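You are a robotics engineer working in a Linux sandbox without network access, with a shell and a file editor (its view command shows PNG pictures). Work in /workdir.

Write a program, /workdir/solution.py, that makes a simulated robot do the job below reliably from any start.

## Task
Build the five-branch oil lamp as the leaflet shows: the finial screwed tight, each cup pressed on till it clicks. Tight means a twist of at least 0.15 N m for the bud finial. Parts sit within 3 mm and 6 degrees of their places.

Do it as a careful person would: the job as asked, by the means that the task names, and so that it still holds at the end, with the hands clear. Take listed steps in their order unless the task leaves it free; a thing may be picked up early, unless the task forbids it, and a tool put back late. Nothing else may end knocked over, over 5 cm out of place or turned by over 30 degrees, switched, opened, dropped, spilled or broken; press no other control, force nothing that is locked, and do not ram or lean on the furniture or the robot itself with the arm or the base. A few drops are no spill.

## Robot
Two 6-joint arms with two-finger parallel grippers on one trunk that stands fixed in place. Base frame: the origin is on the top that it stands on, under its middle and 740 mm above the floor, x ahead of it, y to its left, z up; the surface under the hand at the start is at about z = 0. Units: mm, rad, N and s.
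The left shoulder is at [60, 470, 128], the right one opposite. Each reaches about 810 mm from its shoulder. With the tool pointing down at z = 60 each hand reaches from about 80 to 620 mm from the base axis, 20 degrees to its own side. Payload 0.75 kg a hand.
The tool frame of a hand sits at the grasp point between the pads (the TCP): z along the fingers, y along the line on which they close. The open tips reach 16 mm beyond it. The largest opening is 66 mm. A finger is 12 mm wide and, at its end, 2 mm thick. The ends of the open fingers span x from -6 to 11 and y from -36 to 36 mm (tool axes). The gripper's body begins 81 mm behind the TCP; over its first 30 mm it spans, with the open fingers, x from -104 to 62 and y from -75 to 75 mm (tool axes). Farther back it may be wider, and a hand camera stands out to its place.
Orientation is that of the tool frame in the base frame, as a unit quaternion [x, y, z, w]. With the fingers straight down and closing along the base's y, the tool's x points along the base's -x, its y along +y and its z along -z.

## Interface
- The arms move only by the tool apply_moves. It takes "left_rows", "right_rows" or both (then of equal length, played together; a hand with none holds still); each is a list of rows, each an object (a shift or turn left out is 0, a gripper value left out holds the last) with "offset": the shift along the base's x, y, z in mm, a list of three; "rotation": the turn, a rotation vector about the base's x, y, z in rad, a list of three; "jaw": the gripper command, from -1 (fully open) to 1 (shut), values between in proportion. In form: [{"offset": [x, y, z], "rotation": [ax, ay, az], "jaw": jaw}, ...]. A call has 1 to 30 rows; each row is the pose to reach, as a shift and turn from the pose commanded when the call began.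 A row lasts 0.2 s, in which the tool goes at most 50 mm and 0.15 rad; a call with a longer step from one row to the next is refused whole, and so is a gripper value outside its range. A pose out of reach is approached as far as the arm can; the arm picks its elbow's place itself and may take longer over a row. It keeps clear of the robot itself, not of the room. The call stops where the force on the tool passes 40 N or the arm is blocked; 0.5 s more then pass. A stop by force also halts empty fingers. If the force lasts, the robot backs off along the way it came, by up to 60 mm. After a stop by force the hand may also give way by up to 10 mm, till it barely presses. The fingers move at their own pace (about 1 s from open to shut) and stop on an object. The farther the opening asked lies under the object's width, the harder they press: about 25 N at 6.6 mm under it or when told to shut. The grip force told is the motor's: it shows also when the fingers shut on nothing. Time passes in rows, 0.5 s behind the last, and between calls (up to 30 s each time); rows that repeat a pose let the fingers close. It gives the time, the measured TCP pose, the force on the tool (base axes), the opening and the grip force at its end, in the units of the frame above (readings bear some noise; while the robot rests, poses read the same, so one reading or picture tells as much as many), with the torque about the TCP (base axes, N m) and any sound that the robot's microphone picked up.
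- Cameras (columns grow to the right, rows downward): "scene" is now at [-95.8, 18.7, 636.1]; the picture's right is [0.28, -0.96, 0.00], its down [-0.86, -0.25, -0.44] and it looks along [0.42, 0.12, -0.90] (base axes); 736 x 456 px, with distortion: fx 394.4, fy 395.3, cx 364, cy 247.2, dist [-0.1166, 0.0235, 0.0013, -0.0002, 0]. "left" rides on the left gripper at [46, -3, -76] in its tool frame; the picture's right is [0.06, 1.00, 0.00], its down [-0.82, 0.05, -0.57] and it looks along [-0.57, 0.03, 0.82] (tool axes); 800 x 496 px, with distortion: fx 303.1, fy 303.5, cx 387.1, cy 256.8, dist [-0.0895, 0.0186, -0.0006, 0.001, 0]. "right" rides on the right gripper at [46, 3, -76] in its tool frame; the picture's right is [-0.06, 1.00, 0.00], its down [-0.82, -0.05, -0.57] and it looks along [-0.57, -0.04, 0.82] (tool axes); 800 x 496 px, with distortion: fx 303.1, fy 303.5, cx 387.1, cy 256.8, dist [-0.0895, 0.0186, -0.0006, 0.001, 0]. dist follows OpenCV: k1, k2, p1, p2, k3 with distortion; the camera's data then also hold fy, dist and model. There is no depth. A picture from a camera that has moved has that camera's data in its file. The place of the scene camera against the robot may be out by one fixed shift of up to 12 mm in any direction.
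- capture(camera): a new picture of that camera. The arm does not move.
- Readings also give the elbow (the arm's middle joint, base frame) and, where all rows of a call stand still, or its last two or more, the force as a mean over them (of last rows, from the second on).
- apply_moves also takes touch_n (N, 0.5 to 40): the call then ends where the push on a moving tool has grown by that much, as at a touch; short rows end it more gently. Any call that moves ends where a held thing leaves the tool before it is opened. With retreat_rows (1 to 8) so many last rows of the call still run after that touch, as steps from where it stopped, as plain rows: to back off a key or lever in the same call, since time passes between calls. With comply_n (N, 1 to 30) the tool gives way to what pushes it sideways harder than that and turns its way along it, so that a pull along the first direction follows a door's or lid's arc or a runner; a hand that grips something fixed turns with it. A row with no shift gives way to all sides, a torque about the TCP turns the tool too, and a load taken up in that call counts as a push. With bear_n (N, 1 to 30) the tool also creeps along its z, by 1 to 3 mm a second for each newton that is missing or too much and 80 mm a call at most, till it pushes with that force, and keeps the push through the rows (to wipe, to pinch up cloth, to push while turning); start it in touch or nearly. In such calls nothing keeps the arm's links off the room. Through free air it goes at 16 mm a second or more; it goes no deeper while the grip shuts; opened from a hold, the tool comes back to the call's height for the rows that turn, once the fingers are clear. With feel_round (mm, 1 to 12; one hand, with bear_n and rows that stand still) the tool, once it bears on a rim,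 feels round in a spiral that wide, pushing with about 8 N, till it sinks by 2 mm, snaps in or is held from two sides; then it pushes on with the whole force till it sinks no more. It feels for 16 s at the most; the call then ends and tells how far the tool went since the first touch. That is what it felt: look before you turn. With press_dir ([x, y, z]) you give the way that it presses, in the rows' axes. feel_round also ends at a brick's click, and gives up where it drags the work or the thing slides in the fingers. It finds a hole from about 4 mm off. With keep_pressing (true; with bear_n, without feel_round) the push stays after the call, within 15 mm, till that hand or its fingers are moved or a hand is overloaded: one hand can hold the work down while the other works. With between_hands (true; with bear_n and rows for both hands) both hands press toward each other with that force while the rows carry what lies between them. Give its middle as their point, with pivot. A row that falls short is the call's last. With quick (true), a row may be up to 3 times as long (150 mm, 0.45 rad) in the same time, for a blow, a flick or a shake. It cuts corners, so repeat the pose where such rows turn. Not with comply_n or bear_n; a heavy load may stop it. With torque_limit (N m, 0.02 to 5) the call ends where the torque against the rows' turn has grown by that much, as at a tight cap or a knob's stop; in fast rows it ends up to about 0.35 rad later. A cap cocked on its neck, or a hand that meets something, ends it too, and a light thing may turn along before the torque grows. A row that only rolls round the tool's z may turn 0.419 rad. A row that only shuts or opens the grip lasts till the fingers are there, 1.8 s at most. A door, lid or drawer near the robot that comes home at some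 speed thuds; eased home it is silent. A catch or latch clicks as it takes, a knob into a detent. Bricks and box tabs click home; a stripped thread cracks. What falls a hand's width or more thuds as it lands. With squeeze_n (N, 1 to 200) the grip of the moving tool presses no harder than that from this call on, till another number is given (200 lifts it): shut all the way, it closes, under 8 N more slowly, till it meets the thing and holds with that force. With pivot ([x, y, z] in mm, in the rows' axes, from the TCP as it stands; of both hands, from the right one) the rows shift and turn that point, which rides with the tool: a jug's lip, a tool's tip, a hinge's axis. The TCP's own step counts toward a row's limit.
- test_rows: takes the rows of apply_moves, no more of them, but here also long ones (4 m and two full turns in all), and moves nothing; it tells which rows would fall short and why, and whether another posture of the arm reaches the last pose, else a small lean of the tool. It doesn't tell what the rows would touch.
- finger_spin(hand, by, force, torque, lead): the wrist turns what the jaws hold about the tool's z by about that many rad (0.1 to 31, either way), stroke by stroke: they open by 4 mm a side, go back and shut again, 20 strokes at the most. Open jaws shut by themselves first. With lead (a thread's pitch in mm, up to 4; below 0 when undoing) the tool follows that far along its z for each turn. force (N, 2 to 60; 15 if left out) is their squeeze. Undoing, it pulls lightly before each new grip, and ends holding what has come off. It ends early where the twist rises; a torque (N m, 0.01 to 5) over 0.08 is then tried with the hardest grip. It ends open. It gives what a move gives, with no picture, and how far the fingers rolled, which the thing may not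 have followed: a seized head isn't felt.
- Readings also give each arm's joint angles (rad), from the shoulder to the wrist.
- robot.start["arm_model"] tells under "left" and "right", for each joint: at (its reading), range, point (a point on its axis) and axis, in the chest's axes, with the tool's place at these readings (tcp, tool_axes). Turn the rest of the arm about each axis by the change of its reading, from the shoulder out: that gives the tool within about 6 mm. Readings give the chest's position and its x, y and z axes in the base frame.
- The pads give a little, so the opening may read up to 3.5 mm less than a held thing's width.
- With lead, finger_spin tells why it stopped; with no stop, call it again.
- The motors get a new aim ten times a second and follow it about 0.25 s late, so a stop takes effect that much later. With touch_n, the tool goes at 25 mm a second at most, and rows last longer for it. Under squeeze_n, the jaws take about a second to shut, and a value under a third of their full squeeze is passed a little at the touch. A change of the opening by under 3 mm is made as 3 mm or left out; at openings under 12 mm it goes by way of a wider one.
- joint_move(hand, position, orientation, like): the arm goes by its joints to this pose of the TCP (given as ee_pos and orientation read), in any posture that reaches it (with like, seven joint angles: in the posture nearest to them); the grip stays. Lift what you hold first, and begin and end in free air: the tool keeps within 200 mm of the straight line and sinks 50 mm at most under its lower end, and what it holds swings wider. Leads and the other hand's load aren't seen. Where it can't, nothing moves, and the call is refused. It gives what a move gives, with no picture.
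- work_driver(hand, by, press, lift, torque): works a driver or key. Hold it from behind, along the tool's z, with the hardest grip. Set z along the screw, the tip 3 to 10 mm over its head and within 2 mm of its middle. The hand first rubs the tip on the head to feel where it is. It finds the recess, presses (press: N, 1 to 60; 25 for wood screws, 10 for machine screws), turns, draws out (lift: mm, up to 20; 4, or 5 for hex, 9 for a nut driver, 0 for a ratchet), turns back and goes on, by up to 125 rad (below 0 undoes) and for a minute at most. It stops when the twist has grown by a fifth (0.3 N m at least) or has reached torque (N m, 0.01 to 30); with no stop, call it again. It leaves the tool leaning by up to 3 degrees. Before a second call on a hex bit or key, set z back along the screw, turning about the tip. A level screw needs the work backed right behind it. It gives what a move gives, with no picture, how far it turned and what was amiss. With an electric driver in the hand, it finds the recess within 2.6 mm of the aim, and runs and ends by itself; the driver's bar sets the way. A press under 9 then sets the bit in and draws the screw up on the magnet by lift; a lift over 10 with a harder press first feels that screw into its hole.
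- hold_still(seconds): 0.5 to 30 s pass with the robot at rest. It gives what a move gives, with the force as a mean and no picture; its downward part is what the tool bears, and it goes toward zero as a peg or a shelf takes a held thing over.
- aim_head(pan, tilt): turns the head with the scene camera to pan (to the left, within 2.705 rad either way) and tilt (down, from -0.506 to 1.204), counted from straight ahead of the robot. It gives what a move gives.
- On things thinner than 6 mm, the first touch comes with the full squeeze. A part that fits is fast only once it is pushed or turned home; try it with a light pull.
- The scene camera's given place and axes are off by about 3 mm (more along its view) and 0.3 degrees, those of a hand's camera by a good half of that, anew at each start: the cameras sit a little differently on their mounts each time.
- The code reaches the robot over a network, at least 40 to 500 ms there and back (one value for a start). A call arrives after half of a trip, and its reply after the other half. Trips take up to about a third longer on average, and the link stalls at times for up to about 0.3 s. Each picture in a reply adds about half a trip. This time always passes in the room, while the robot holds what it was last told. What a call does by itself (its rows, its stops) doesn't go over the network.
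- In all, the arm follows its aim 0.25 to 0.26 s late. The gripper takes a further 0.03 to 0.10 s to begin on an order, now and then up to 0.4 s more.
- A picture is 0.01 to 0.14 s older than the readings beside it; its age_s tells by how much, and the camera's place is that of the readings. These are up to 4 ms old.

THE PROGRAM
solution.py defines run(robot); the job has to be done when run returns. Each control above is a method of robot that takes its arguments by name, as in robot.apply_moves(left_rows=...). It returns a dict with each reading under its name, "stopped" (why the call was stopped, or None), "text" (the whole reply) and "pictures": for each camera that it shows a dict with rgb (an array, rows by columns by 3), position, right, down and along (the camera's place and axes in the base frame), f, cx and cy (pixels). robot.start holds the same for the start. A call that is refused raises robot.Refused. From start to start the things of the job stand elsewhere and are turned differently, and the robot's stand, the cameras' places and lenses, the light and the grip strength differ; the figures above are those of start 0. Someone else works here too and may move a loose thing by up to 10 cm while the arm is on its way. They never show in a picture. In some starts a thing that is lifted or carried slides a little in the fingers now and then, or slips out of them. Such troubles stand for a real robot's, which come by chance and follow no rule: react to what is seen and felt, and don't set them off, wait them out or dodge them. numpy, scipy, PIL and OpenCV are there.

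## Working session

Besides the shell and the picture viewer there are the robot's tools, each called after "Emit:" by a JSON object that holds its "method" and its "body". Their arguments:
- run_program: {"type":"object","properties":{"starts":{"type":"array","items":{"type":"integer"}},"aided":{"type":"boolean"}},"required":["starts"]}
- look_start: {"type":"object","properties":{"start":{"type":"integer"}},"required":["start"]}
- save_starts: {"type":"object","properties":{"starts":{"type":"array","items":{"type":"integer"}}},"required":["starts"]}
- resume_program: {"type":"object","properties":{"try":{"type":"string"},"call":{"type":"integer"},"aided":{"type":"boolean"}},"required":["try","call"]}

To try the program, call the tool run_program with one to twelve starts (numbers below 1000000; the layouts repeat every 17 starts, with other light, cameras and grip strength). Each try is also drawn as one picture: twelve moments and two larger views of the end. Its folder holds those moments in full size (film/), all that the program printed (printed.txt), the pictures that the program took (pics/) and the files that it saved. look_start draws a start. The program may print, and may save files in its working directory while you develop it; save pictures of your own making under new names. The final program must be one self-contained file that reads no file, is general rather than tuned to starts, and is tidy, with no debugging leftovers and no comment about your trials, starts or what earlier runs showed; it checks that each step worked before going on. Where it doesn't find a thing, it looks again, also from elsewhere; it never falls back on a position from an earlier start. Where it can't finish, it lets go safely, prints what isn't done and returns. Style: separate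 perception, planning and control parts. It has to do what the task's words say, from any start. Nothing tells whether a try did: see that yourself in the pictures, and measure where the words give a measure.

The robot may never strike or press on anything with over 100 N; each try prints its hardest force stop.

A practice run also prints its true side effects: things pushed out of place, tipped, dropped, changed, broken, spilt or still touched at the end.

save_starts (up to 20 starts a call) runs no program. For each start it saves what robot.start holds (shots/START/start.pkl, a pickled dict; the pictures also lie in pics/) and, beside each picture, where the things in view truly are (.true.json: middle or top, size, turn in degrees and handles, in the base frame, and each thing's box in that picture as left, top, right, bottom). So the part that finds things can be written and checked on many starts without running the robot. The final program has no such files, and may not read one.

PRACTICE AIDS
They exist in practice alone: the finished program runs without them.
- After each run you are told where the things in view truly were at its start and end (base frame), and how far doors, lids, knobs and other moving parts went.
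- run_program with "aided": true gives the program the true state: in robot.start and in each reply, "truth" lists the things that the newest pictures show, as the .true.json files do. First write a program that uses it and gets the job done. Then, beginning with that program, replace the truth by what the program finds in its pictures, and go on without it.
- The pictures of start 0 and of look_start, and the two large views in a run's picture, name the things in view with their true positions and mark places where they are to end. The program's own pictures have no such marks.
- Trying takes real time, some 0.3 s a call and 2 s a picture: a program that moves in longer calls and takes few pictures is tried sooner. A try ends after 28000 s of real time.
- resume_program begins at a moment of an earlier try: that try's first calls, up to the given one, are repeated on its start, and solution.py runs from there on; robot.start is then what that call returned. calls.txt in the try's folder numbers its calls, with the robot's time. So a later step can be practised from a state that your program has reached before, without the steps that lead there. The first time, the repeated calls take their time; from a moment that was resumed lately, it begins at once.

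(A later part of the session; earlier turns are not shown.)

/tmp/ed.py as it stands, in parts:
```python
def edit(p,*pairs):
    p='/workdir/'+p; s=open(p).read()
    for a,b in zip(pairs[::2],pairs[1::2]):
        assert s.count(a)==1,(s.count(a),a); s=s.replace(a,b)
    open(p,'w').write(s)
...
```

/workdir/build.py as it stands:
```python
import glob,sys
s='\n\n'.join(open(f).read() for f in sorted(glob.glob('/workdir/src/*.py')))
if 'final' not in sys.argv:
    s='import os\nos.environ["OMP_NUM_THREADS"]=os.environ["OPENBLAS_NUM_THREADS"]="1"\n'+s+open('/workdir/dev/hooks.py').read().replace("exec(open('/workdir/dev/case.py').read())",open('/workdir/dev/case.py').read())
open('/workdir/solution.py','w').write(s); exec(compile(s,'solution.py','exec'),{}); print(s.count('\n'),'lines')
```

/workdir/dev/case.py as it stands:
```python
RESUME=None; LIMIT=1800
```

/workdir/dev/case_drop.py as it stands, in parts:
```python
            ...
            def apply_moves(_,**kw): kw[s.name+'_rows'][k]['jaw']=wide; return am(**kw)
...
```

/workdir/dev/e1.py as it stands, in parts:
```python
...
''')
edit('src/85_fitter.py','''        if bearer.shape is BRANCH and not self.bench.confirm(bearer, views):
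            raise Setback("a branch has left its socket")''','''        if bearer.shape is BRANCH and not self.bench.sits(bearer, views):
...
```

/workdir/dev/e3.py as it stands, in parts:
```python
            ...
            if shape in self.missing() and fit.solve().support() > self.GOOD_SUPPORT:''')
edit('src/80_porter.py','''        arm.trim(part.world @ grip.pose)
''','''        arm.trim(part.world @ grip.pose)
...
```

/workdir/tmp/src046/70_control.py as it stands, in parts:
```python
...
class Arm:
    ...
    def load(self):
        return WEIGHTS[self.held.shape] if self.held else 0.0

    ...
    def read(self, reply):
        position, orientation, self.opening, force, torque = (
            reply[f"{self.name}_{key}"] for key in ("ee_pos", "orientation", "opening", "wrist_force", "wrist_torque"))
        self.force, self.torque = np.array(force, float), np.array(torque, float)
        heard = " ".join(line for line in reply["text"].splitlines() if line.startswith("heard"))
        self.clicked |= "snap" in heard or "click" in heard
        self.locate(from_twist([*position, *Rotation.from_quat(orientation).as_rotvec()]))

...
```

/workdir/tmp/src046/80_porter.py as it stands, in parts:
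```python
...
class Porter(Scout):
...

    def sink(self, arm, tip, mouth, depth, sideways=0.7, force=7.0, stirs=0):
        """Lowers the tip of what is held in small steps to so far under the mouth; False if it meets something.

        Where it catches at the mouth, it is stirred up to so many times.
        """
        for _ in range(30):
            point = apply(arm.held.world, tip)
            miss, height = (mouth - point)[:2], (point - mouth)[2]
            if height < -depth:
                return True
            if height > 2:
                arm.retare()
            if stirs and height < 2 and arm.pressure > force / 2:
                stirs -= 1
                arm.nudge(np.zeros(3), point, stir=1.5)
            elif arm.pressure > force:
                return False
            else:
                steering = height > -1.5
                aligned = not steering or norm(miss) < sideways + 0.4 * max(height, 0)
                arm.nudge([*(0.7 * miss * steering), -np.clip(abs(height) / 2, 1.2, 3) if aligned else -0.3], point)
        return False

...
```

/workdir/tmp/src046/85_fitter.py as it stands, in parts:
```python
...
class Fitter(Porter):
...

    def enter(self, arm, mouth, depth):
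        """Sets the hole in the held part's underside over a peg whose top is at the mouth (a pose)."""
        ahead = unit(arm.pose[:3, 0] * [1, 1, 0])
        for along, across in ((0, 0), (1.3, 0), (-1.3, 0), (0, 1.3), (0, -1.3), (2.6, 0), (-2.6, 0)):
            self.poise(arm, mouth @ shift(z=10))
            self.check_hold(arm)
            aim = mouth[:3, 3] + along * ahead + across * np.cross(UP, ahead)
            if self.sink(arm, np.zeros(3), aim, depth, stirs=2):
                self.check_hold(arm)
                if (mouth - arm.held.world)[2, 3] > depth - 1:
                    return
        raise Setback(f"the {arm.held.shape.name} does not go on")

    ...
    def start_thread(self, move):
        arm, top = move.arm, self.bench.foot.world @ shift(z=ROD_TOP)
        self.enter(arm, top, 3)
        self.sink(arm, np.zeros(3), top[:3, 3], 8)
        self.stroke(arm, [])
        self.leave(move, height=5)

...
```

```bash
cd /workdir; awk '/start_thread/{f=1} f' runs/047_start102/trace.txt | head -32 | cut -c1-190; ls runs/046_start102/pics | grep png | sort -n | awk -F_ '$1>430 && $1<640' | tr '\n' ' '; python - <<'E'
import glob,cv2,numpy as np,json
ims=[]
for n in (262,264,266,268,284,296,319,324,371):
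    im=cv2.imread(f'runs/046_start102/pics/{n}_right.png')[60:420,130:650].copy(); cv2.putText(im,str(n),(4,20),0,0.7,(0,255,255),2); ims.append(im)
cv2.imwrite('tmp/m.png',np.vstack([np.hstack(ims[k:k+3]) for k in (0,3,6)]))
import os
for f in sorted(glob.glob('runs/046_start102/pics/*_right.json'),key=lambda f:int(os.path.basename(f).split('_')[0])):
    n=int(os.path.basename(f).split('_')[0])
    if 260<n<640:
        j=json.load(open(f)); print(n,j['position'],j['along'])
E
```

```text
  start_thread #238 t796
   enter #238 t796
    .glide #239 miss [ 0.09 -0.14  1.53  0.16 -0.22 -0.  ] F [10.2 21.1  7.7] p0.0 ex [ 0. -0.  0.]
    locate_held v240 True [0.81] 0.81 [ 0.03  0.01 -0.07 -0.   -0.1  -0.04]
    sink #240 t802
     .nudge #241 [-0.27 -0.67 -3.  ] at [-0.4  -0.31  5.55] F [11.  19.3  6.1] p-0.7 ex [ 0.  -0.6  0. ]
     .nudge #242 [ 0.28  0.22 -2.77] at [-0.32 -1.05  4.15] F [ 6.6 13.3  4. ] p2.1 ex [ 0.2 -0.1  0. ]
     .nudge #243 [ 0.22  0.74 -2.07] at [ 0.01 -0.38  1.54] F [10.  18.5  7. ] p0.5 ex [0. 0. 0.]
     .nudge #244 [-0.01  0.27 -1.2 ] at [ 0.16 -0.22  1.66] F [ 8.  13.1  4.1] p1.0 ex [-0.  0. -0.]
     .nudge #245 [-0.12  0.15 -1.2 ] at [0.41 0.25 1.67] F [ 8.3 17.   5.8] p0.5 ex [-0.1  0.1 -0. ]
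     .nudge #246 [-0.29 -0.17 -1.2 ] at [-0.12 -0.31  0.02] F [ 8.3 16.   6.4] p1.7 ex [ 0.3 -0.1 -0. ]
     .nudge #247 [ 0.09  0.22 -1.2 ] at [-0.25 -0.41 -0.66] F [ 8.2 17.8  5.8] p0.2 ex [-0.1 -0.1  0.1]
     .nudge #248 [ 0.17  0.29 -1.2 ] at [-0.3  -0.23 -1.38] F [ 8.7 17.2  6.2] p0.8 ex [ 0.3 -0.1 -0. ]
     .nudge #249 [ 0.21  0.16 -1.2 ] at [-0.17 -1.14 -3.4 ] F [4.5 8.2 2.2] p2.8 ex [0.4 0.1 0.7]
     -> True
    locate_held v250 True [0.88] 0.88 [ 0.04  0.01 -0.03  0.48 -0.02 -0.01]
   sink #250 t830
    .nudge #251 [-0.   -0.   -1.73] at [ 0.04 -0.82 -3.44] F [ 8.7 15.3  9.5] p5.2 ex [0.3 0.2 0.9]
    .nudge #252 [-0.    0.   -1.72] at [-0.11 -0.84 -2.53] F [-3.6 -6.6 -8.1] p2.6 ex [ 0.2 -0.1 -0. ]
    .nudge #253 [ 0.    0.   -1.26] at [-0.12 -0.84 -2.13] F [-2.2 -2.7 -5.7] p2.6 ex [ 0.2  0.  -0. ]
    .nudge #254 [ 0.   0.  -1.2] at [ 0.03 -0.47 -2.02] F [5.2 8.8 4.2] p4.3 ex [ 0.1 -0.  -0. ]
    .nudge #255 [-0.   0.  -1.2] at [ 0.16 -0.69 -3.41] F [ 8.3 16.5 10.7] p5.9 ex [ 0.1 -0.  -0. ]
    .nudge #256 [-0.    0.   -1.71] at [ 0.06 -0.64 -3.42] F [ 8.  12.1 11.6] p9.2 ex [ 0.1 -0.1 -0. ]
    -> False
   .roll #257 0.4 Tz 0.07 q5 -1.97 [289.37 -31.54 224.83] F [ 6.4 11.5 10.8] p9.1 ex [ 0.2 -0.1 -0. ]
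   .roll #258 0.4 Tz 0.05 q5 -1.57 [289.49 -31.44 224.75] F [ 7.1 13.6  6.9] p3.9 ex [-0.1 -0.3 -0. ]
   .roll #259 0.4 Tz 0.05 q5 -1.17 [289.5  -31.34 224.77] F [-2.1 -3.8 -6.8] p2.0 ex [-0.4 -0.8  1.1]
   .roll #260 0.4 Tz 0.07 q5 -0.78 [289.69 -31.34 224.66] F [ 0.3  1.2 -2.9] p2.6 ex [-0.4 -0.7  0.4]
   .roll #261 0.4 Tz 0.05 q5 -0.37 [289.8  -31.34 224.58] F [ 2.2  3.7 -0.2] p3.4 ex [-0.5 -1.   1.7]
   .roll #262 0.4 Tz 0.04 q5 0.03 [289.9  -31.34 224.51] F [ 7.2 14.1 11.6] p8.3 ex [-0.8 -0.8  1.6]
   .roll #263 0.4 Tz 0.01 q5 0.43 [289.8  -31.44 224.41] F [-3.8 -6.2 -8.3] p2.3 ex [-0.9 -0.6  1.7]
   .roll #264 0.4 Tz 0.06 q5 0.83 [289.8  -31.53 224.34] F [ 7.2 11.9  8.6] p6.5 ex [-1.3 -0.3  1.8]
443_right.png 453_right.png 466_scene.png 468_right.png 474_right.png 477_scene.png 478_scene.png 480_scene.png 482_scene.png 484_left.png 486_left.png 488_left.png 490_left.png 492_left.png 494_left.png 496_left.png 500_right.png 502_right.png 505_right.png 507_right.png 509_right.png 511_right.png 516_scene.png 518_right.png 520_right.png 525_right.png 530_right.png 532_right.png 534_right.png 536_right.png 555_right.png 567_right.png 588_right.png 605_right.png 621_right.png 262 [350.4, -62.9, 310.8] [-0.6017, -0.1259, -0.7888]
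264 [337.1, -15.6, 316.1] [-0.6015, -0.1308, -0.7881]
266 [339.2, -25.1, 311.7] [-0.6034, -0.1342, -0.786]
268 [339.6, -24.8, 309.7] [-0.6028, -0.1324, -0.7869]
284 [337.1, -24.9, 312.5] [-0.5919, -0.1337, -0.7949]
296 [337.0, -24.5, 309.1] [-0.5905, -0.1436, -0.7941]
319 [335.9, -23.9, 312.1] [-0.5859, -0.1545, -0.7955]
324 [336.5, -22.4, 312.3] [-0.5857, -0.16, -0.7945]
342 [302.4, -404.9, 153.4] [0.55, 0.0743, -0.8319]
348 [302.9, -408.8, 172.9] [0.5466, 0.086, -0.833]
353 [302.1, -398.6, 176.8] [0.5528, 0.0115, -0.8332]
355 [300.4, -399.9, 127.8] [0.5567, 0.0275, -0.8303]
359 [300.8, -400.9, 153.6] [0.5559, 0.0394, -0.8303]
364 [350.7, -62.6, 313.9] [-0.5997, -0.1318, -0.7893]
367 [336.4, -16.0, 317.8] [-0.5939, -0.1306, -0.7939]
369 [338.2, -23.9, 314.6] [-0.5993, -0.1332, -0.7894]
371 [338.1, -25.3, 311.7] [-0.5998, -0.1344, -0.7887]
387 [337.7, -27.2, 315.1] [-0.5939, -0.1299, -0.794]
399 [338.4, -24.1, 306.0] [-0.5953, -0.1554, -0.7884]
415 [337.0, -24.1, 314.0] [-0.5896, -0.1609, -0.7915]
429 [336.2, -22.3, 312.2] [-0.5797, -0.1732, -0.7963]
443 [337.0, -21.6, 310.4] [-0.5825, -0.1843, -0.7917]
453 [335.9, -21.8, 314.0] [-0.5756, -0.1873, -0.7959]
468 [305.2, -406.8, 157.7] [0.5291, 0.0942, -0.8434]
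474 [303.4, -408.8, 174.6] [0.5367, 0.0962, -0.8383]
500 [186.9, -295.2, 375.6] [0.2187, 0.3308, -0.9181]
502 [400.5, -292.3, 336.7] [-0.1804, 0.5804, -0.7941]
505 [423.6, -461.5, 199.5] [0.1167, 0.6164, -0.7788]
507 [218.4, -375.7, 201.7] [0.3285, 0.7251, -0.6052]
509 [254.0, -123.6, 342.7] [0.4366, -0.3073, -0.8455]
511 [160.8, -123.5, 334.7] [0.3006, 0.3745, -0.8771]
518 [303.6, -408.3, 176.3] [0.5442, 0.1308, -0.8287]
520 [301.4, -399.0, 128.2] [0.5573, 0.0363, -0.8295]
525 [301.3, -400.0, 154.6] [0.5591, 0.0327, -0.8285]
530 [347.9, -64.0, 314.9] [-0.6027, -0.1242, -0.7883]
532 [335.0, -17.2, 319.1] [-0.5986, -0.1279, -0.7908]
534 [337.8, -25.9, 315.1] [-0.6034, -0.1301, -0.7868]
536 [338.2, -26.2, 314.5] [-0.6029, -0.1282, -0.7874]
555 [338.4, -26.7, 317.2] [-0.5974, -0.1293, -0.7913]
567 [337.9, -23.6, 310.1] [-0.5976, -0.1499, -0.7876]
588 [338.2, -23.6, 314.8] [-0.5929, -0.1561, -0.79]
605 [337.0, -21.9, 315.2] [-0.5888, -0.165, -0.7912]
621 [337.6, -21.6, 312.9] [-0.5889, -0.173, -0.7895]
```

View /workdir/tmp/m.png

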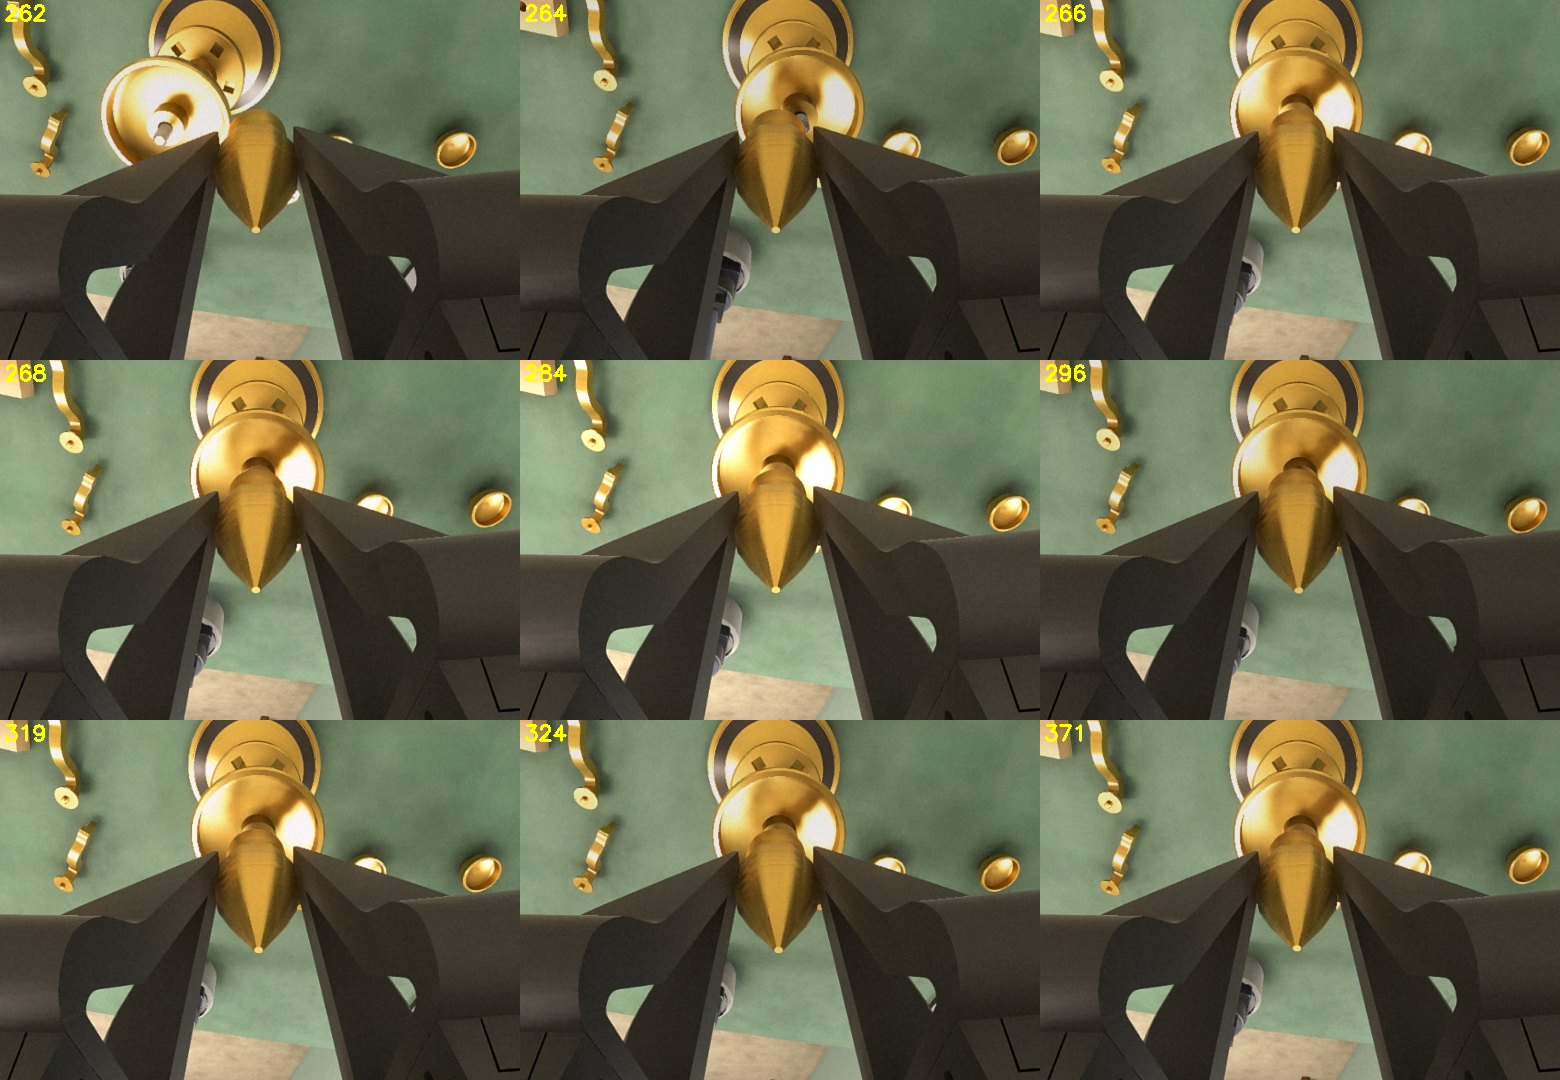

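```bash
cd /workdir; cat > dev/fin.py <<'E'
import glob,re,sys
for f in sorted(glob.glob('/workdir/runs/04[1-9]_start*/trace.txt')+glob.glob('/workdir/runs/05*_start*/trace.txt')):
    L=open(f).read().split('\n'); q=None
    for i,l in enumerate(L):
        if 'perform' in l and 'finial' in l and 'seat' in l: q=l.split(' q ')[1]; arm=l.split()[3]
        if l.strip().startswith('start_thread'):
            out=[];last=None
            for m in L[i+1:]:
                if '.roll' in m or 'SETBACK' in m: break
                if '.nudge' in m: last=m
                if '->' in m and last: out.append(m.split()[-1][0]+re.findall(r'at (\[.*?\])',last)[0].replace('  ',' ')+re.findall(r' (p\S+)',last)[0])
            print(f.split('/')[3],arm[0],q.strip('[]').split()[2],*out)
E
python dev/fin.py
```

```text
043_start34 r 1.12 T[ 1.25 -0.58 -4.23]p5.3 F[ 1.14 -0.58 -4.17]p7.9
043_start35 l 1.48 T[-0.87 -0.1 -3.26]p3.7 F[-0.19 0.36 -4.81]p8.0
043_start36 r 1.57 T[ 0.31 -0.14 -3.32]p1.6 F[ 0.59 -0.62 -4.81]p7.1
043_start37 l 1.54 F[ 0.18 0.07 -0.23]p8.3 T[-0.39 0.23 -3.65]p2.1 F[-0.18 0.85 -3.8 ]p9.3
043_start38 r 1.26 T[ 0.84 1.02 -4.28]p5.0 F[ 0.82 0.95 -4.38]p9.1
043_start39 r 1.28 T[ 1.21 -0.34 -3.67]p6.2 F[ 1.06 -0.22 -3.62]p7.8
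043_start41 r 1.64 T[ 0.27 -0.12 -3.11]p3.2 F[ 1.12 -0.18 -4.27]p7.9
043_start42 l 1.27 T[ 0.13 -0.84 -4.13]p-0.1 F[ 0.11 -1.13 -4.07]p7.8
043_start43 r 1.63 T[ 0.38 -0.11 -4.05]p-0.4 F[ 0.39 -0.01 -4.19]p9.4
043_start45 r 1.26 T[-0.59 -0.07 -3.13]p7.1 F[-0.59 -0.07 -3.13]p7.1
044_start40 r 0.99 T[ 0.01 -0.47 -3.51]p4.5 F[ 0.21 -0.49 -4.13]p7.4
044_start44 l 1.58 T[ 0.15 -0.83 -4.19]p-2.4 F[ 0.45 -1.11 -4.44]p10.5
044_start47 l 1.23 T[ 0.81 0.17 -4.08]p2.4 F[ 1.1 -0.08 -4.39]p7.3
044_start49 r 0.98 T[ 0.74 -0.03 -3.13]p0.4 F[ 0.97 0.01 -4.36]p7.6
044_start50 l 1.19 F[-0.43 -0.09 -1.28]p7.8 T[-0.74 0.96 -4.79]p1.5 F[-1.06 -0.61 -4.81]p10.7
044_start51 r 0.85 T[-0.43 -1.17 -3.17]p1.5 F[-0.03 -0.45 -3.5 ]p9.3
044_start53 r 1.58 T[ 0.75 0.56 -3.55]p-1.5 F[ 0.66 0.84 -3.77]p8.4
044_start55 r 1.31 T[ 0.41 -0.31 -4.28]p-0.5 F[-0.14 -0.05 -4.4 ]p7.2
044_start58 r 1.65 T[ 0.52 0.97 -4.08]p1.9 F[ 0.4  1.07 -4.35]p8.7
044_start63 l 1.35 T[-0.9  0.41 -3.22]p-0.2 F[-1.05 -0.17 -3.9 ]p7.8
044_start65 r 1.38 T[ 0.17 -0.14 -3.33]p2.1 F[ 0.82 0.92 -4.48]p7.4
045_start38 r 1.31 T[ 0.3  0.63 -3.28]p-1.1 F[ 0.99 0.98 -4.26]p7.1
045_start41 r 1.65 T[ 0.52 -0.05 -3.45]p-0.8 F[ 1.26 0.44 -4.35]p11.8
045_start46 l 1.36 T[-0.16 -0.93 -3.66]p-2.2 F[ 0.06 -1.3 -4.71]p9.1
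045_start48 r 1.39 T[ 1.01 0.31 -3.88]p2.5 F[ 0.92 0.1 -4.18]p7.4
045_start54 l 1.62 T[-0.23 -0.4 -3.72]p4.2 F[ 0.04 -0.34 -4.06]p8.8
045_start56 r 1.28 T[-0.06 0.92 -3.57]p0.2 F[-0.24 1.21 -3.56]p7.1
045_start57 r 1. T[ 0.04 -0.19 -4.33]p5.8 F[ 0.08 -0.09 -4.28]p7.6
045_start59 l 1.27 T[-0.18 0.21 -3.54]p-0.2 F[-0.1  0.15 -3.86]p11.1
045_start60 r 1.63 T[-0.02 0.04 -3.08]p0.2 F[ 0.2 -0.2 -4.47]p8.5
045_start61 l 1.58 T[ 0.72 -0.85 -4.57]p0.7 F[ 0.97 -0.9 -4.6 ]p7.2
045_start63 l 1.36 T[-0.76 -0.22 -3.19]p3.7 F[-0.07 0.71 -4.52]p11.3
047_start102 r 0.85 T[-0.17 -1.14 -3.4 ]p2.8 F[ 0.06 -0.64 -3.42]p9.2
```

```bash
cd /workdir; cat > solution.py <<'E'
def run(robot):
    s=robot.start
    print({k:s[k] for k in s if k.startswith('right_')})
    for cam in ('right','scene'):
        r=robot.capture(camera=cam)
        t=r.get('truth')
        print(str([x for x in (t if isinstance(t,list) else sum(t.values(),[])) if 'finial' in str(x) or 'foot' in str(x)])[:700])
E
```

```text
(no output)
```

Emit:
{"method": "resume_program", "body": {"try": "046_start102", "call": 249, "aided": true}}

```text
start 102: the program ran to its end; ended at 492 s after 2 calls; force stops 0; side effects: lamp finial is still touched; picture: runs/048_start102/film.png
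truly, at the start (base frame, mm): lamp foot middle [287.0, -30.0, 100.0], turned -93.0 degrees; bulb stem middle [203.0, 330.0, 22.0], turned -90.0 degrees; five-hole hub middle [394.0, 115.0, 16.0], turned -73.0 degrees; banded stem middle [106.0, -297.0, 26.0], turned -85.0 degrees; top bowl middle [342.0, -176.0, 11.0], turned -34.0 degrees; scroll branch middle [257.0, 140.0, 14.0], turned -173.0 degrees; scroll branch middle [404.0, 241.0, 14.0], turned -80.0 degrees; scroll branch middle [162.0, -110.0, 14.0], turned -97.0 degrees; scroll branch middle [249.0, 521.0, 14.0], turned -104.0 degrees; scroll branch middle [158.0, 133.0, 14.0], turned 159.0 degrees; bud finial middle [307.0, 70.0, 26.0], turned -68.0 degrees; wick cup middle [410.0, -33.0, 13.0], turned 110.0 degrees; wick cup middle [477.0, -286.0, 13.0], turned 50.0 degrees; wick cup middle [483.0, -374.0, 13.0], turned -47.0 degrees; wick cup middle [259.0, -301.0, 13.0], turned 100.0 degrees; wick cup middle [222.0, -173.0, 13.0], turned 32.0 degrees
truly, at the end (base frame, mm): lamp foot middle [287.0, -30.0, 100.0], turned -93.0 degrees; bulb stem middle [288.0, -31.0, 62.0], turned 1.0 degrees; five-hole hub middle [288.0, -30.0, 100.0], turned -24.0 degrees; banded stem middle [288.0, -31.0, 141.0], turned 38.0 degrees; top bowl middle [288.0, -30.0, 178.0], turned 26.0 degrees; scroll branch middle [257.0, 140.0, 14.0], turned -173.0 degrees; scroll branch middle [404.0, 241.0, 14.0], turned -80.0 degrees; scroll branch middle [162.0, -110.0, 14.0], turned -97.0 degrees; scroll branch middle [249.0, 521.0, 14.0], turned -104.0 degrees; scroll branch middle [158.0, 133.0, 14.0], turned 159.0 degrees; bud finial middle [287.0, -29.0, 225.0], turned 84.0 degrees; wick cup middle [410.0,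 -33.0, 13.0], turned 110.0 degrees; wick cup middle [477.0, -286.0, 13.0], turned 50.0 degrees; wick cup middle [483.0, -374.0, 13.0], turned -47.0 degrees; wick cup middle [259.0, -301.0, 13.0], turned 100.0 degrees; wick cup middle [222.0, -173.0, 13.0], turned 32.0 degrees
{'right_ee_pos': [288.4, -35.9, 230.7], 'right_orientation': [0.988, 0.154, -0.022, -0.01], 'right_wrist_force': [8.0, 14.4, 11.4], 'right_wrist_torque': [-0.33, 0.19, 0.03], 'right_opening': 25.0, 'right_gripper_force': 33.3, 'right_joint angles': [1.068, 0.524, 0.0, 0.805, 0.047, 1.824, -2.374], 'right_elbow': [156.9, -292.9, 358.1]}
[{'name': 'lamp foot', 'centre': [287.0, -30.0, 100.0], 'size': [124.0, 124.0, 200.0], 'yaw': -93.0, 'tilt': 0, 'foot_top_z': [0.0, 200.0]}, {'name': 'bulb stem', 'centre': [288.0, -31.0, 62.0], 'size': [36.0, 36.0, 44.0], 'yaw': 1.0, 'tilt': 0, 'foot_top_z': [40.0, 84.0]}, {'name': 'five-hole hub', 'centre': [288.0, -30.0, 100.0], 'size': [62.0, 62.0, 31.0], 'yaw': -24.0, 'tilt': 0, 'foot_top_z': [84.0, 115.0]}, {'name': 'banded stem', 'centre': [288.0, -31.0, 141.0], 'size': [23.0, 23.0, 52.0], 'yaw': 38.0, 'tilt': 0, 'foot_top_z': [115.0, 167.0]}, {'name': 'top bowl', 'centre': [288.0, -30.0, 178.0], 'size': [57.0, 57.0, 22.0], 'yaw': 26.0, 'tilt': 0, 'foot_top_z': [167.0, 189.0]}, {'name
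[{'name': 'lamp foot', 'centre': [287.0, -30.0, 100.0], 'size': [124.0, 124.0, 200.0], 'yaw': -93.0, 'tilt': 0, 'foot_top_z': [0.0, 200.0]}, {'name': 'bulb stem', 'centre': [288.0, -31.0, 62.0], 'size': [36.0, 36.0, 44.0], 'yaw': 1.0, 'tilt': 0, 'foot_top_z': [40.0, 84.0]}, {'name': 'five-hole hub', 'centre': [288.0, -30.0, 100.0], 'size': [62.0, 62.0, 31.0], 'yaw': -24.0, 'tilt': 0, 'foot_top_z': [84.0, 115.0]}, {'name': 'banded stem', 'centre': [288.0, -31.0, 141.0], 'size': [23.0, 23.0, 52.0], 'yaw': 38.0, 'tilt': 0, 'foot_top_z': [115.0, 167.0]}, {'name': 'top bowl', 'centre': [288.0, -30.0, 178.0], 'size': [57.0, 57.0, 22.0], 'yaw': 26.0, 'tilt': 0, 'foot_top_z': [167.0, 189.0]}, {'name
```

```bash
cd /workdir; cat > solution.py <<'E'
def run(robot):
    def show(tag):
        r=robot.capture(camera='right')
        print(tag,[(x['centre'],x['tilt'],x['foot_top_z']) for x in r['truth'] if x['name'] in('bud finial','lamp foot')])
    def go(o):
        r=robot.apply_moves(right_rows=[{'offset':o}]*2)
        print(o,r['right_ee_pos'],r['right_wrist_force'],r['right_wrist_torque'],r['stopped'])
    show('start')
    for k in range(6):
        go([0,0,-1.5])
        if k%2: show(k)
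E
cat src/15_kinematics.py; grep -n "def locate_lamp" -A22 src/55_bench.py; grep -n "def locate_held" -A22 src/55_bench.py
```

```text
class Linkage:
    """One arm. Its joints: waist, shoulder, elbow, forearm roll, wrist pitch, wrist roll.

    The errors are those of the six joint readings, of the arm's stand and of its camera's mount.
    """

    UPPER_ARM, CROOK = np.hypot(300.0, 59.55), np.arctan2(59.55, 300.0)
    FOREARM, HAND = 300.0, 199.7
    LOWEST = np.array([-2.3, -1.3, 0.56, -2.4, 0.25, -2.92])
    HIGHEST = np.array([2.3, 1.15, 2.75, 2.4, 2.1, 2.92])
    USUAL_ERRORS = np.r_[0.03, 0.015, 0.015, 0.07, 0.02, 0.035,
                         4, 4, 4, 0.006, 0.006, 0.001,
                         1.6, 1.6, 1.6, 0.003, 0.003, 0.003]

    def __init__(self, shoulder, mount=np.eye(4), errors=0 * USUAL_ERRORS):
        self.shoulder, self.mount, self.errors = np.array(shoulder, float), mount, errors
        self.stand = shift(*shoulder) @ from_twist(errors[6:12])
        self.barred = []  # postures that the arm failed to reach

    def corrected(self, change):
        return Linkage(self.shoulder, self.mount, self.errors + change)

    def frames(self, joints):
        """The poses of upper arm, forearm and tool; each has its z along the link."""
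        waist, shoulder, elbow, twist, pitch, roll = joints + self.errors[:6]
        upper = self.stand @ turn(z=waist) @ turn(y=shoulder + self.CROOK)
        fore = upper @ from_twist([0, 0, self.UPPER_ARM, 0, elbow - self.CROOK, 0])
        wrist = fore @ from_twist([0, 0, self.FOREARM, 0, 0, twist]) @ turn(y=pitch)
        return upper, fore, wrist @ from_twist([0, 0, self.HAND, 0, 0, roll])

    def pose(self, joints):
        return self.frames(joints)[2]

    def camera(self, joints):
        return self.pose(joints) @ self.mount @ from_twist(self.errors[12:])

    def joints(self, poses):
        """Joint angles for one tool pose or a stack of them; out of reach the arm is straight."""
        poses = inverse(self.stand) @ poses
        x, y, z = np.moveaxis(poses[..., :3, 3] - self.HAND * poses[..., :3, 2], -1, 0)
        a, b = self.UPPER_ARM, self.FOREARM
        bend = np.arccos(np.clip((x * x + y * y + z * z - a * a - b * b) / (2 * a * b), -1, 1))
        upper = np.arctan2(np.hypot(x, y), z) - np.arctan2(b * np.sin(bend), a + b * np.cos(bend))
        waist, fore = np.arctan2(y, x), upper + bend
        along = np.stack([np.sin(fore) * np.cos(waist), np.sin(fore) * np.sin(waist), np.cos(fore)], -1)
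        across = np.stack([-np.sin(waist), np.cos(waist), 0 * waist], -1)
        wrist = np.stack([np.cross(across, along), across, along], -2) @ poses[..., :3, :3]
        return np.stack([waist, upper - self.CROOK, bend + self.CROOK,
                         np.arctan2(wrist[..., 1, 2], wrist[..., 0, 2]), np.arccos(np.clip(wrist[..., 2, 2], -1, 1)),
                         np.arctan2(wrist[..., 2, 1], -wrist[..., 2, 0])], -1) - self.errors[:6]

    def levers(self, joints):
        """How far the wrist lies out from the shoulder and from the elbow."""
        fore = self.FOREARM * np.sin(joints[..., 1] + joints[..., 2])
        return self.UPPER_ARM * np.sin(joints[..., 1] + self.CROOK) + fore, fore

    def leeway(self, joints):
        """How far the nearest joint is from its limit; the hand must pass forearm and shoulder."""
        forearm = np.maximum(2.5 - abs(joints[..., 5]), 1.75 - joints[..., 4])
        shoulder = (self.levers(joints)[0] - 170) / self.FOREARM
        return np.min([(joints - self.LOWEST).min(-1), (self.HIGHEST - joints).min(-1), forearm, shoulder], axis=0)

    def bearing(self, point):
        return heading(point - self.shoulder)

    def posture(self, bearing, distance, height, pitch=0.0, sway=0.0, roll=0.0):
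        """Joint angles that put the tool, pointing about downward, so far from the shoulder."""
        return self.joints(from_twist([*self.shoulder[:2], height, 0, 0, bearing]) @ shift(x=distance)
                           @ turn(y=np.pi - pitch) @ turn(x=sway) @ turn(z=roll))
165:    def locate_lamp(self, views, piece, unrest=0.15):
166-        """Measures the lamp, and above all one piece of it; tells whether the lamp is there.
167-
168-        Unrest is how far the cameras' places may be off against each other.
169-        """
170-        doubts = [self.foot.doubt([3, 3, 1], 0)] + [hub.doubt(0, [0, 0, 0.02]) for hub in self.mounted(HUB)]
171-        coarse = Fit(views, self.lamp, doubts).solve()
172-        if piece.shape is HUB and not self.mounted(BRANCH):
173-            spin_to_fit(piece, views, self.lamp, loyalty=0.03)
174-        for branch in self.mounted(BRANCH):
175-            if branch in piece.chain():
176-                riders = [body for body in self.lamp if branch in body.chain()]
177-                settle(branch, [branch.pose] + BRANCH_SETS, PLAY[BRANCH], views, self.lamp, riders)
178-        doubts = [self.foot.doubt(1, 0)] + [view.doubt(unrest, 0) for view in views[:-1]]
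179-        doubts += [body.doubt(*PLAY[body.shape]) for body in self.lamp[1:]
180-                   if body.shape in (HUB, BRANCH) or body is piece]
181-        fine = Fit(views, self.lamp, doubts).refine()
182-        if fine.support() > self.LEAST_SUPPORT:
183-            return True
184-        fine.undo()
185-        coarse.undo()
186-        return False
187-
146:    def locate_held(self, part, view):
147-        """Measures how a part sits between the fingers, where it may have slid; tells whether it is there."""
148-        pads, outcomes = part.parent.world @ shift(*PAD), []
149-        for slide, swivel, handicap in ((0.7, 0.02, 0), (3, 0.1, 0.04), (6, 0.25, 0.08)):
150-            doubt = part.doubt([slide, 0.4, slide], [0.1 * swivel + 0.01, swivel, 0.1 * swivel + 0.01], pads)
151-            fit = Fit([view], [part], [doubt], self.lamp).solve()
152-            outcomes.append((fit.support() - handicap, part.pose))
153-            fit.undo()
154-        support, part.pose = max(outcomes, key=lambda outcome: outcome[0])
155-        return support > self.LEAST_SUPPORT
156-
157-    def track(self, part, view):
158-        """Follows, from one picture to the next, how a held part swivels and where the lamp stands to it."""
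159-        Fit([view], self.lamp, [self.foot.doubt([0.7, 0.7, 0.3], 0)], [part]).refine([(2, 1.2, 1)])
160-        poses = [shift(*PAD) @ turn(y=angle) @ shift(*-PAD) @ part.pose for angle in (0, 0.025, -0.025, 0.05, -0.05)]
161-        play = 0.15, [0.01, 0.02, 0.01], part.parent.world @ shift(*PAD)
162-        if settle(part, poses, play, [view], self.lamp, reaches=(2, 1.2, 1)) < self.GOOD_SUPPORT:
163-            self.locate_held(part, view)
164-
165-    def locate_lamp(self, views, piece, unrest=0.15):
166-        """Measures the lamp, and above all one piece of it; tells whether the lamp is there.
167-
168-        Unrest is how far the cameras' places may be off against each other.
```

Emit:
{"method": "resume_program", "body": {"try": "046_start102", "call": 249, "aided": true}}

```text
start 102: the program ran to its end; ended at 500 s after 10 calls; force stops 0; side effects: lamp finial is still touched; picture: runs/049_start102/film.png
truly, at the start (base frame, mm): lamp foot middle [287.0, -30.0, 100.0], turned -93.0 degrees; bulb stem middle [203.0, 330.0, 22.0], turned -90.0 degrees; five-hole hub middle [394.0, 115.0, 16.0], turned -73.0 degrees; banded stem middle [106.0, -297.0, 26.0], turned -85.0 degrees; top bowl middle [342.0, -176.0, 11.0], turned -34.0 degrees; scroll branch middle [257.0, 140.0, 14.0], turned -173.0 degrees; scroll branch middle [404.0, 241.0, 14.0], turned -80.0 degrees; scroll branch middle [162.0, -110.0, 14.0], turned -97.0 degrees; scroll branch middle [249.0, 521.0, 14.0], turned -104.0 degrees; scroll branch middle [158.0, 133.0, 14.0], turned 159.0 degrees; bud finial middle [307.0, 70.0, 26.0], turned -68.0 degrees; wick cup middle [410.0, -33.0, 13.0], turned 110.0 degrees; wick cup middle [477.0, -286.0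, 13.0], turned 50.0 degrees; wick cup middle [483.0, -374.0, 13.0], turned -47.0 degrees; wick cup middle [259.0, -301.0, 13.0], turned 100.0 degrees; wick cup middle [222.0, -173.0, 13.0], turned 32.0 degrees
truly, at the end (base frame, mm): lamp foot middle [288.0, -30.0, 100.0], turned -93.0 degrees; bulb stem middle [288.0, -31.0, 62.0], turned 1.0 degrees; five-hole hub middle [288.0, -30.0, 100.0], turned -24.0 degrees; banded stem middle [288.0, -31.0, 141.0], turned 38.0 degrees; top bowl middle [288.0, -30.0, 178.0], turned 26.0 degrees; scroll branch middle [257.0, 140.0, 14.0], turned -173.0 degrees; scroll branch middle [404.0, 241.0, 14.0], turned -80.0 degrees; scroll branch middle [162.0, -110.0, 14.0], turned -97.0 degrees; scroll branch middle [249.0, 521.0, 14.0], turned -104.0 degrees; scroll branch middle [158.0, 133.0, 14.0], turned 159.0 degrees; bud finial middle [288.0, -30.0, 221.0], turned 84.0 degrees; wick cup middle [410.0, -33.0, 13.0], turned 110.0 degrees; wick cup middle [477.0, -286.0, 13.0], turned 50.0 degrees; wick cup middle [483.0, -374.0, 13.0], turned -47.0 degrees; wick cup middle [259.0, -301.0, 13.0], turned 100.0 degrees; wick cup middle [222.0, -173.0, 13.0], turned 32.0 degrees
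start [([287.0, -30.0, 100.0], 0, [0.0, 200.0]), ([287.0, -29.0, 225.0], 1, [199.0, 251.0])]
[0, 0, -1.5] [288.4, -36.0, 230.6] [7.0, 13.2, 11.1] [-0.34, 0.15, 0.04] None
[0, 0, -1.5] [288.5, -36.4, 226.6] [5.6, 9.7, 8.3] [0.05, 0.15, -0.01] None
1 [([287.0, -30.0, 100.0], 0, [0.0, 201.0]), ([288.0, -30.0, 221.0], 0, [195.0, 247.0])]
[0, 0, -1.5] [288.4, -36.5, 226.6] [6.6, 9.4, 9.1] [-0.07, 0.14, 0.02] None
[0, 0, -1.5] [288.4, -36.7, 226.5] [7.0, 11.7, 12.4] [-0.61, 0.2, 0.06] None
3 [([287.0, -30.0, 100.0], 0, [0.0, 200.0]), ([288.0, -30.0, 221.0], 0, [195.0, 247.0])]
[0, 0, -1.5] [288.4, -36.7, 226.4] [6.0, 11.0, 11.8] [-0.64, 0.17, 0.06] None
[0, 0, -1.5] [288.3, -36.7, 226.4] [6.4, 11.6, 12.8] [-0.62, 0.14, 0.03] None
5 [([288.0, -30.0, 100.0], 0, [0.0, 200.0]), ([288.0, -30.0, 221.0], 0, [195.0, 247.0])]
```

```bash
cd /workdir; python build.py final; cat > dev/ent.py <<'E'
import glob,re,sys,collections
N=collections.Counter()
for f in sorted(glob.glob('/workdir/runs/%s_start*/trace.txt'%sys.argv[1])):
    L=open(f).read().split('\n'); q=None
    for i,l in enumerate(L):
        if 'perform' in l and 'seat' in l: q=l.split(' q ')[1]; arm=l.split()[3]; name=' '.join(l.split()[4:6])
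        if l.strip().startswith('enter'):
            out=[];last=None; d=len(l)-len(l.lstrip())
            for m in L[i+1:]:
                if len(m)-len(m.lstrip())<=d: break
                if '.nudge' in m: last=m
                if '->' in m and last: out.append(m.split()[-1][0]+re.findall(r'at (\[.*?\])',last)[0].replace('  ',' ')+re.findall(r' (p\S+)',last)[0])
            N[name,min(len(out),3)]+=1
            if len(out)>1: print(f.split('/')[3],l.split()[1],name,arm[0],q.strip('[]').split()[2],*out)
print(sorted(N.items()))
E
python dev/ent.py '04[3-7]'
```

```text
2587 lines
043_start37 #296 bud finial l 1.54 F[ 0.18 0.07 -0.23]p8.3 T[-0.39 0.23 -3.65]p2.1
044_start50 #274 bud finial l 1.19 F[-0.43 -0.09 -1.28]p7.8 T[-0.74 0.96 -4.79]p1.5
[(('banded stem', 1), 33), (('bud finial', 1), 31), (('bud finial', 2), 2), (('bulb stem', 1), 33), (('five-hole hub', 1), 33), (('top bowl', 1), 33), (('wick cup', 1), 142)]
```

```bash
cd /workdir/dev; python - <<'E'
from ed import *
edit('src/80_porter.py','''force=7.0, stirs=0):''','''force=7.0, stirs=()):''',
'''        Where it catches at the mouth, it is stirred up to so many times.
        """
''','''        Where it catches at the mouth, it is stirred once at each of the pressures in stirs.
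        """
        stirs = [pressure for pressure in stirs if pressure < force]
''',
'''arm.pressure > force / 2:
                stirs -= 1
''','''arm.pressure > stirs[0]:
                del stirs[0]
''')
edit('src/85_fitter.py','def enter(self, arm, mouth, depth):','def enter(self, arm, mouth, depth, force=7.0):',
'aim, depth, stirs=2):','aim, depth, force=force, stirs=(3.5, 3.5, 7, 9.5)):',
'''        self.enter(arm, top, 3)
        self.sink(''','''        self.enter(arm, top, 3, force=12)
        self.sink(''')
E
cd ..; python build.py final; diff solution.py tmp/final046.py; python - <<'E'
import glob,re
for f in sorted(glob.glob('/workdir/runs/04[3-7]_start*/trace.txt')):
    L=[l.split() for l in open(f) if '.roll' in l]
    T=[abs(float(l[l.index('Tz')+1])) for l in L if float(l[2])>0]
    if T:
        import numpy as np
        print(f.split('/')[3],len(T),'free %.3f'%np.median(T[:-12]),T[-9:])
E
```

```text
2588 lines
2175c2175
<     def sink(self, arm, tip, mouth, depth, sideways=0.7, force=7.0, stirs=()):
---
>     def sink(self, arm, tip, mouth, depth, sideways=0.7, force=7.0, stirs=0):
2178c2178
<         Where it catches at the mouth, it is stirred once at each of the pressures in stirs.
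---
>         Where it catches at the mouth, it is stirred up to so many times.
2180d2179
<         stirs = [pressure for pressure in stirs if pressure < force]
2188,2189c2187,2188
<             if stirs and height < 2 and arm.pressure > stirs[0]:
<                 del stirs[0]
---
>             if stirs and height < 2 and arm.pressure > force / 2:
>                 stirs -= 1
2309c2308
<     def enter(self, arm, mouth, depth, force=7.0):
---
>     def enter(self, arm, mouth, depth):
2316c2315
<             if self.sink(arm, np.zeros(3), aim, depth, force=force, stirs=(3.5, 3.5, 7, 9.5)):
---
>             if self.sink(arm, np.zeros(3), aim, depth, stirs=2):
2351c2350
<         self.enter(arm, top, 3, force=12)
---
>         self.enter(arm, top, 3)
043_start34 104 free 0.060 [0.09, 0.07, 0.07, 0.14, 0.16, 0.19, 0.25, 0.24, 0.36]
043_start35 98 free 0.040 [0.05, 0.05, 0.06, 0.08, 0.02, 0.06, 0.04, 0.3, 0.33]
043_start36 100 free 0.050 [0.05, 0.05, 0.07, 0.08, 0.17, 0.18, 0.22, 0.24, 0.29]
043_start37 101 free 0.050 [0.01, 0.02, 0.05, 0.03, 0.04, 0.09, 0.24, 0.26, 0.29]
043_start38 102 free 0.050 [0.03, 0.09, 0.07, 0.14, 0.15, 0.17, 0.21, 0.27, 0.32]
043_start39 101 free 0.050 [0.06, 0.07, 0.05, 0.12, 0.18, 0.18, 0.22, 0.3, 0.35]
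043_start41 103 free 0.050 [0.07, 0.06, 0.05, 0.13, 0.1, 0.18, 0.2, 0.26, 0.29]
043_start42 101 free 0.050 [0.05, 0.07, 0.06, 0.14, 0.19, 0.2, 0.22, 0.26, 0.36]
043_start43 101 free 0.050 [0.04, 0.05, 0.01, 0.12, 0.15, 0.18, 0.25, 0.26, 0.36]
043_start45 105 free 0.050 [0.08, 0.04, 0.03, 0.06, 0.1, 0.16, 0.23, 0.28, 0.34]
044_start40 101 free 0.050 [0.07, 0.06, 0.14, 0.13, 0.14, 0.17, 0.23, 0.3, 0.32]
044_start44 100 free 0.050 [0.05, 0.07, 0.04, 0.05, 0.12, 0.19, 0.24, 0.25, 0.31]
044_start47 102 free 0.050 [0.07, 0.02, 0.03, 0.05, 0.21, 0.17, 0.25, 0.28, 0.35]
044_start49 101 free 0.050 [0.08, 0.06, 0.05, 0.0, 0.07, 0.18, 0.22, 0.25, 0.33]
044_start50 99 free 0.040 [0.05, 0.01, 0.04, 0.03, 0.05, 0.05, 0.1, 0.28, 0.38]
044_start51 105 free 0.070 [0.06, 0.12, 0.13, 0.12, 0.17, 0.17, 0.23, 0.27, 0.36]
044_start53 100 free 0.050 [0.07, 0.04, 0.08, 0.07, 0.12, 0.16, 0.23, 0.26, 0.3]
044_start55 103 free 0.050 [0.07, 0.08, 0.04, 0.03, 0.09, 0.03, 0.23, 0.27, 0.26]
044_start58 102 free 0.050 [0.06, 0.1, 0.05, 0.16, 0.15, 0.18, 0.23, 0.27, 0.31]
044_start63 101 free 0.050 [0.05, 0.03, 0.06, 0.14, 0.16, 0.16, 0.24, 0.29, 0.32]
044_start65 106 free 0.060 [0.05, 0.11, 0.09, 0.12, 0.15, 0.19, 0.24, 0.29, 0.33]
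045_start38 102 free 0.050 [0.02, 0.08, 0.04, 0.16, 0.15, 0.19, 0.24, 0.27, 0.35]
045_start41 102 free 0.050 [0.07, 0.04, 0.1, 0.15, 0.15, 0.17, 0.23, 0.28, 0.33]
045_start46 101 free 0.050 [0.02, 0.08, 0.07, 0.15, 0.11, 0.19, 0.2, 0.27, 0.32]
045_start48 105 free 0.050 [0.07, 0.03, 0.02, 0.07, 0.16, 0.17, 0.22, 0.25, 0.35]
045_start54 102 free 0.040 [0.07, 0.09, 0.13, 0.14, 0.16, 0.2, 0.27, 0.22, 0.27]
045_start56 101 free 0.040 [0.04, 0.04, 0.02, 0.11, 0.15, 0.17, 0.2, 0.25, 0.31]
045_start57 100 free 0.050 [0.04, 0.03, 0.01, 0.02, 0.06, 0.17, 0.22, 0.24, 0.29]
045_start59 99 free 0.050 [0.03, 0.07, 0.06, 0.02, 0.05, 0.1, 0.26, 0.27, 0.35]
045_start60 101 free 0.050 [0.05, 0.0, 0.05, 0.15, 0.17, 0.18, 0.23, 0.26, 0.32]
045_start61 99 free 0.040 [0.04, 0.03, 0.03, 0.03, 0.03, 0.17, 0.2, 0.24, 0.31]
045_start63 100 free 0.050 [0.01, 0.03, 0.04, 0.03, 0.15, 0.13, 0.21, 0.26, 0.28]
047_start102 106 free 0.070 [0.08, 0.05, 0.12, 0.11, 0.15, 0.14, 0.26, 0.25, 0.25]
```

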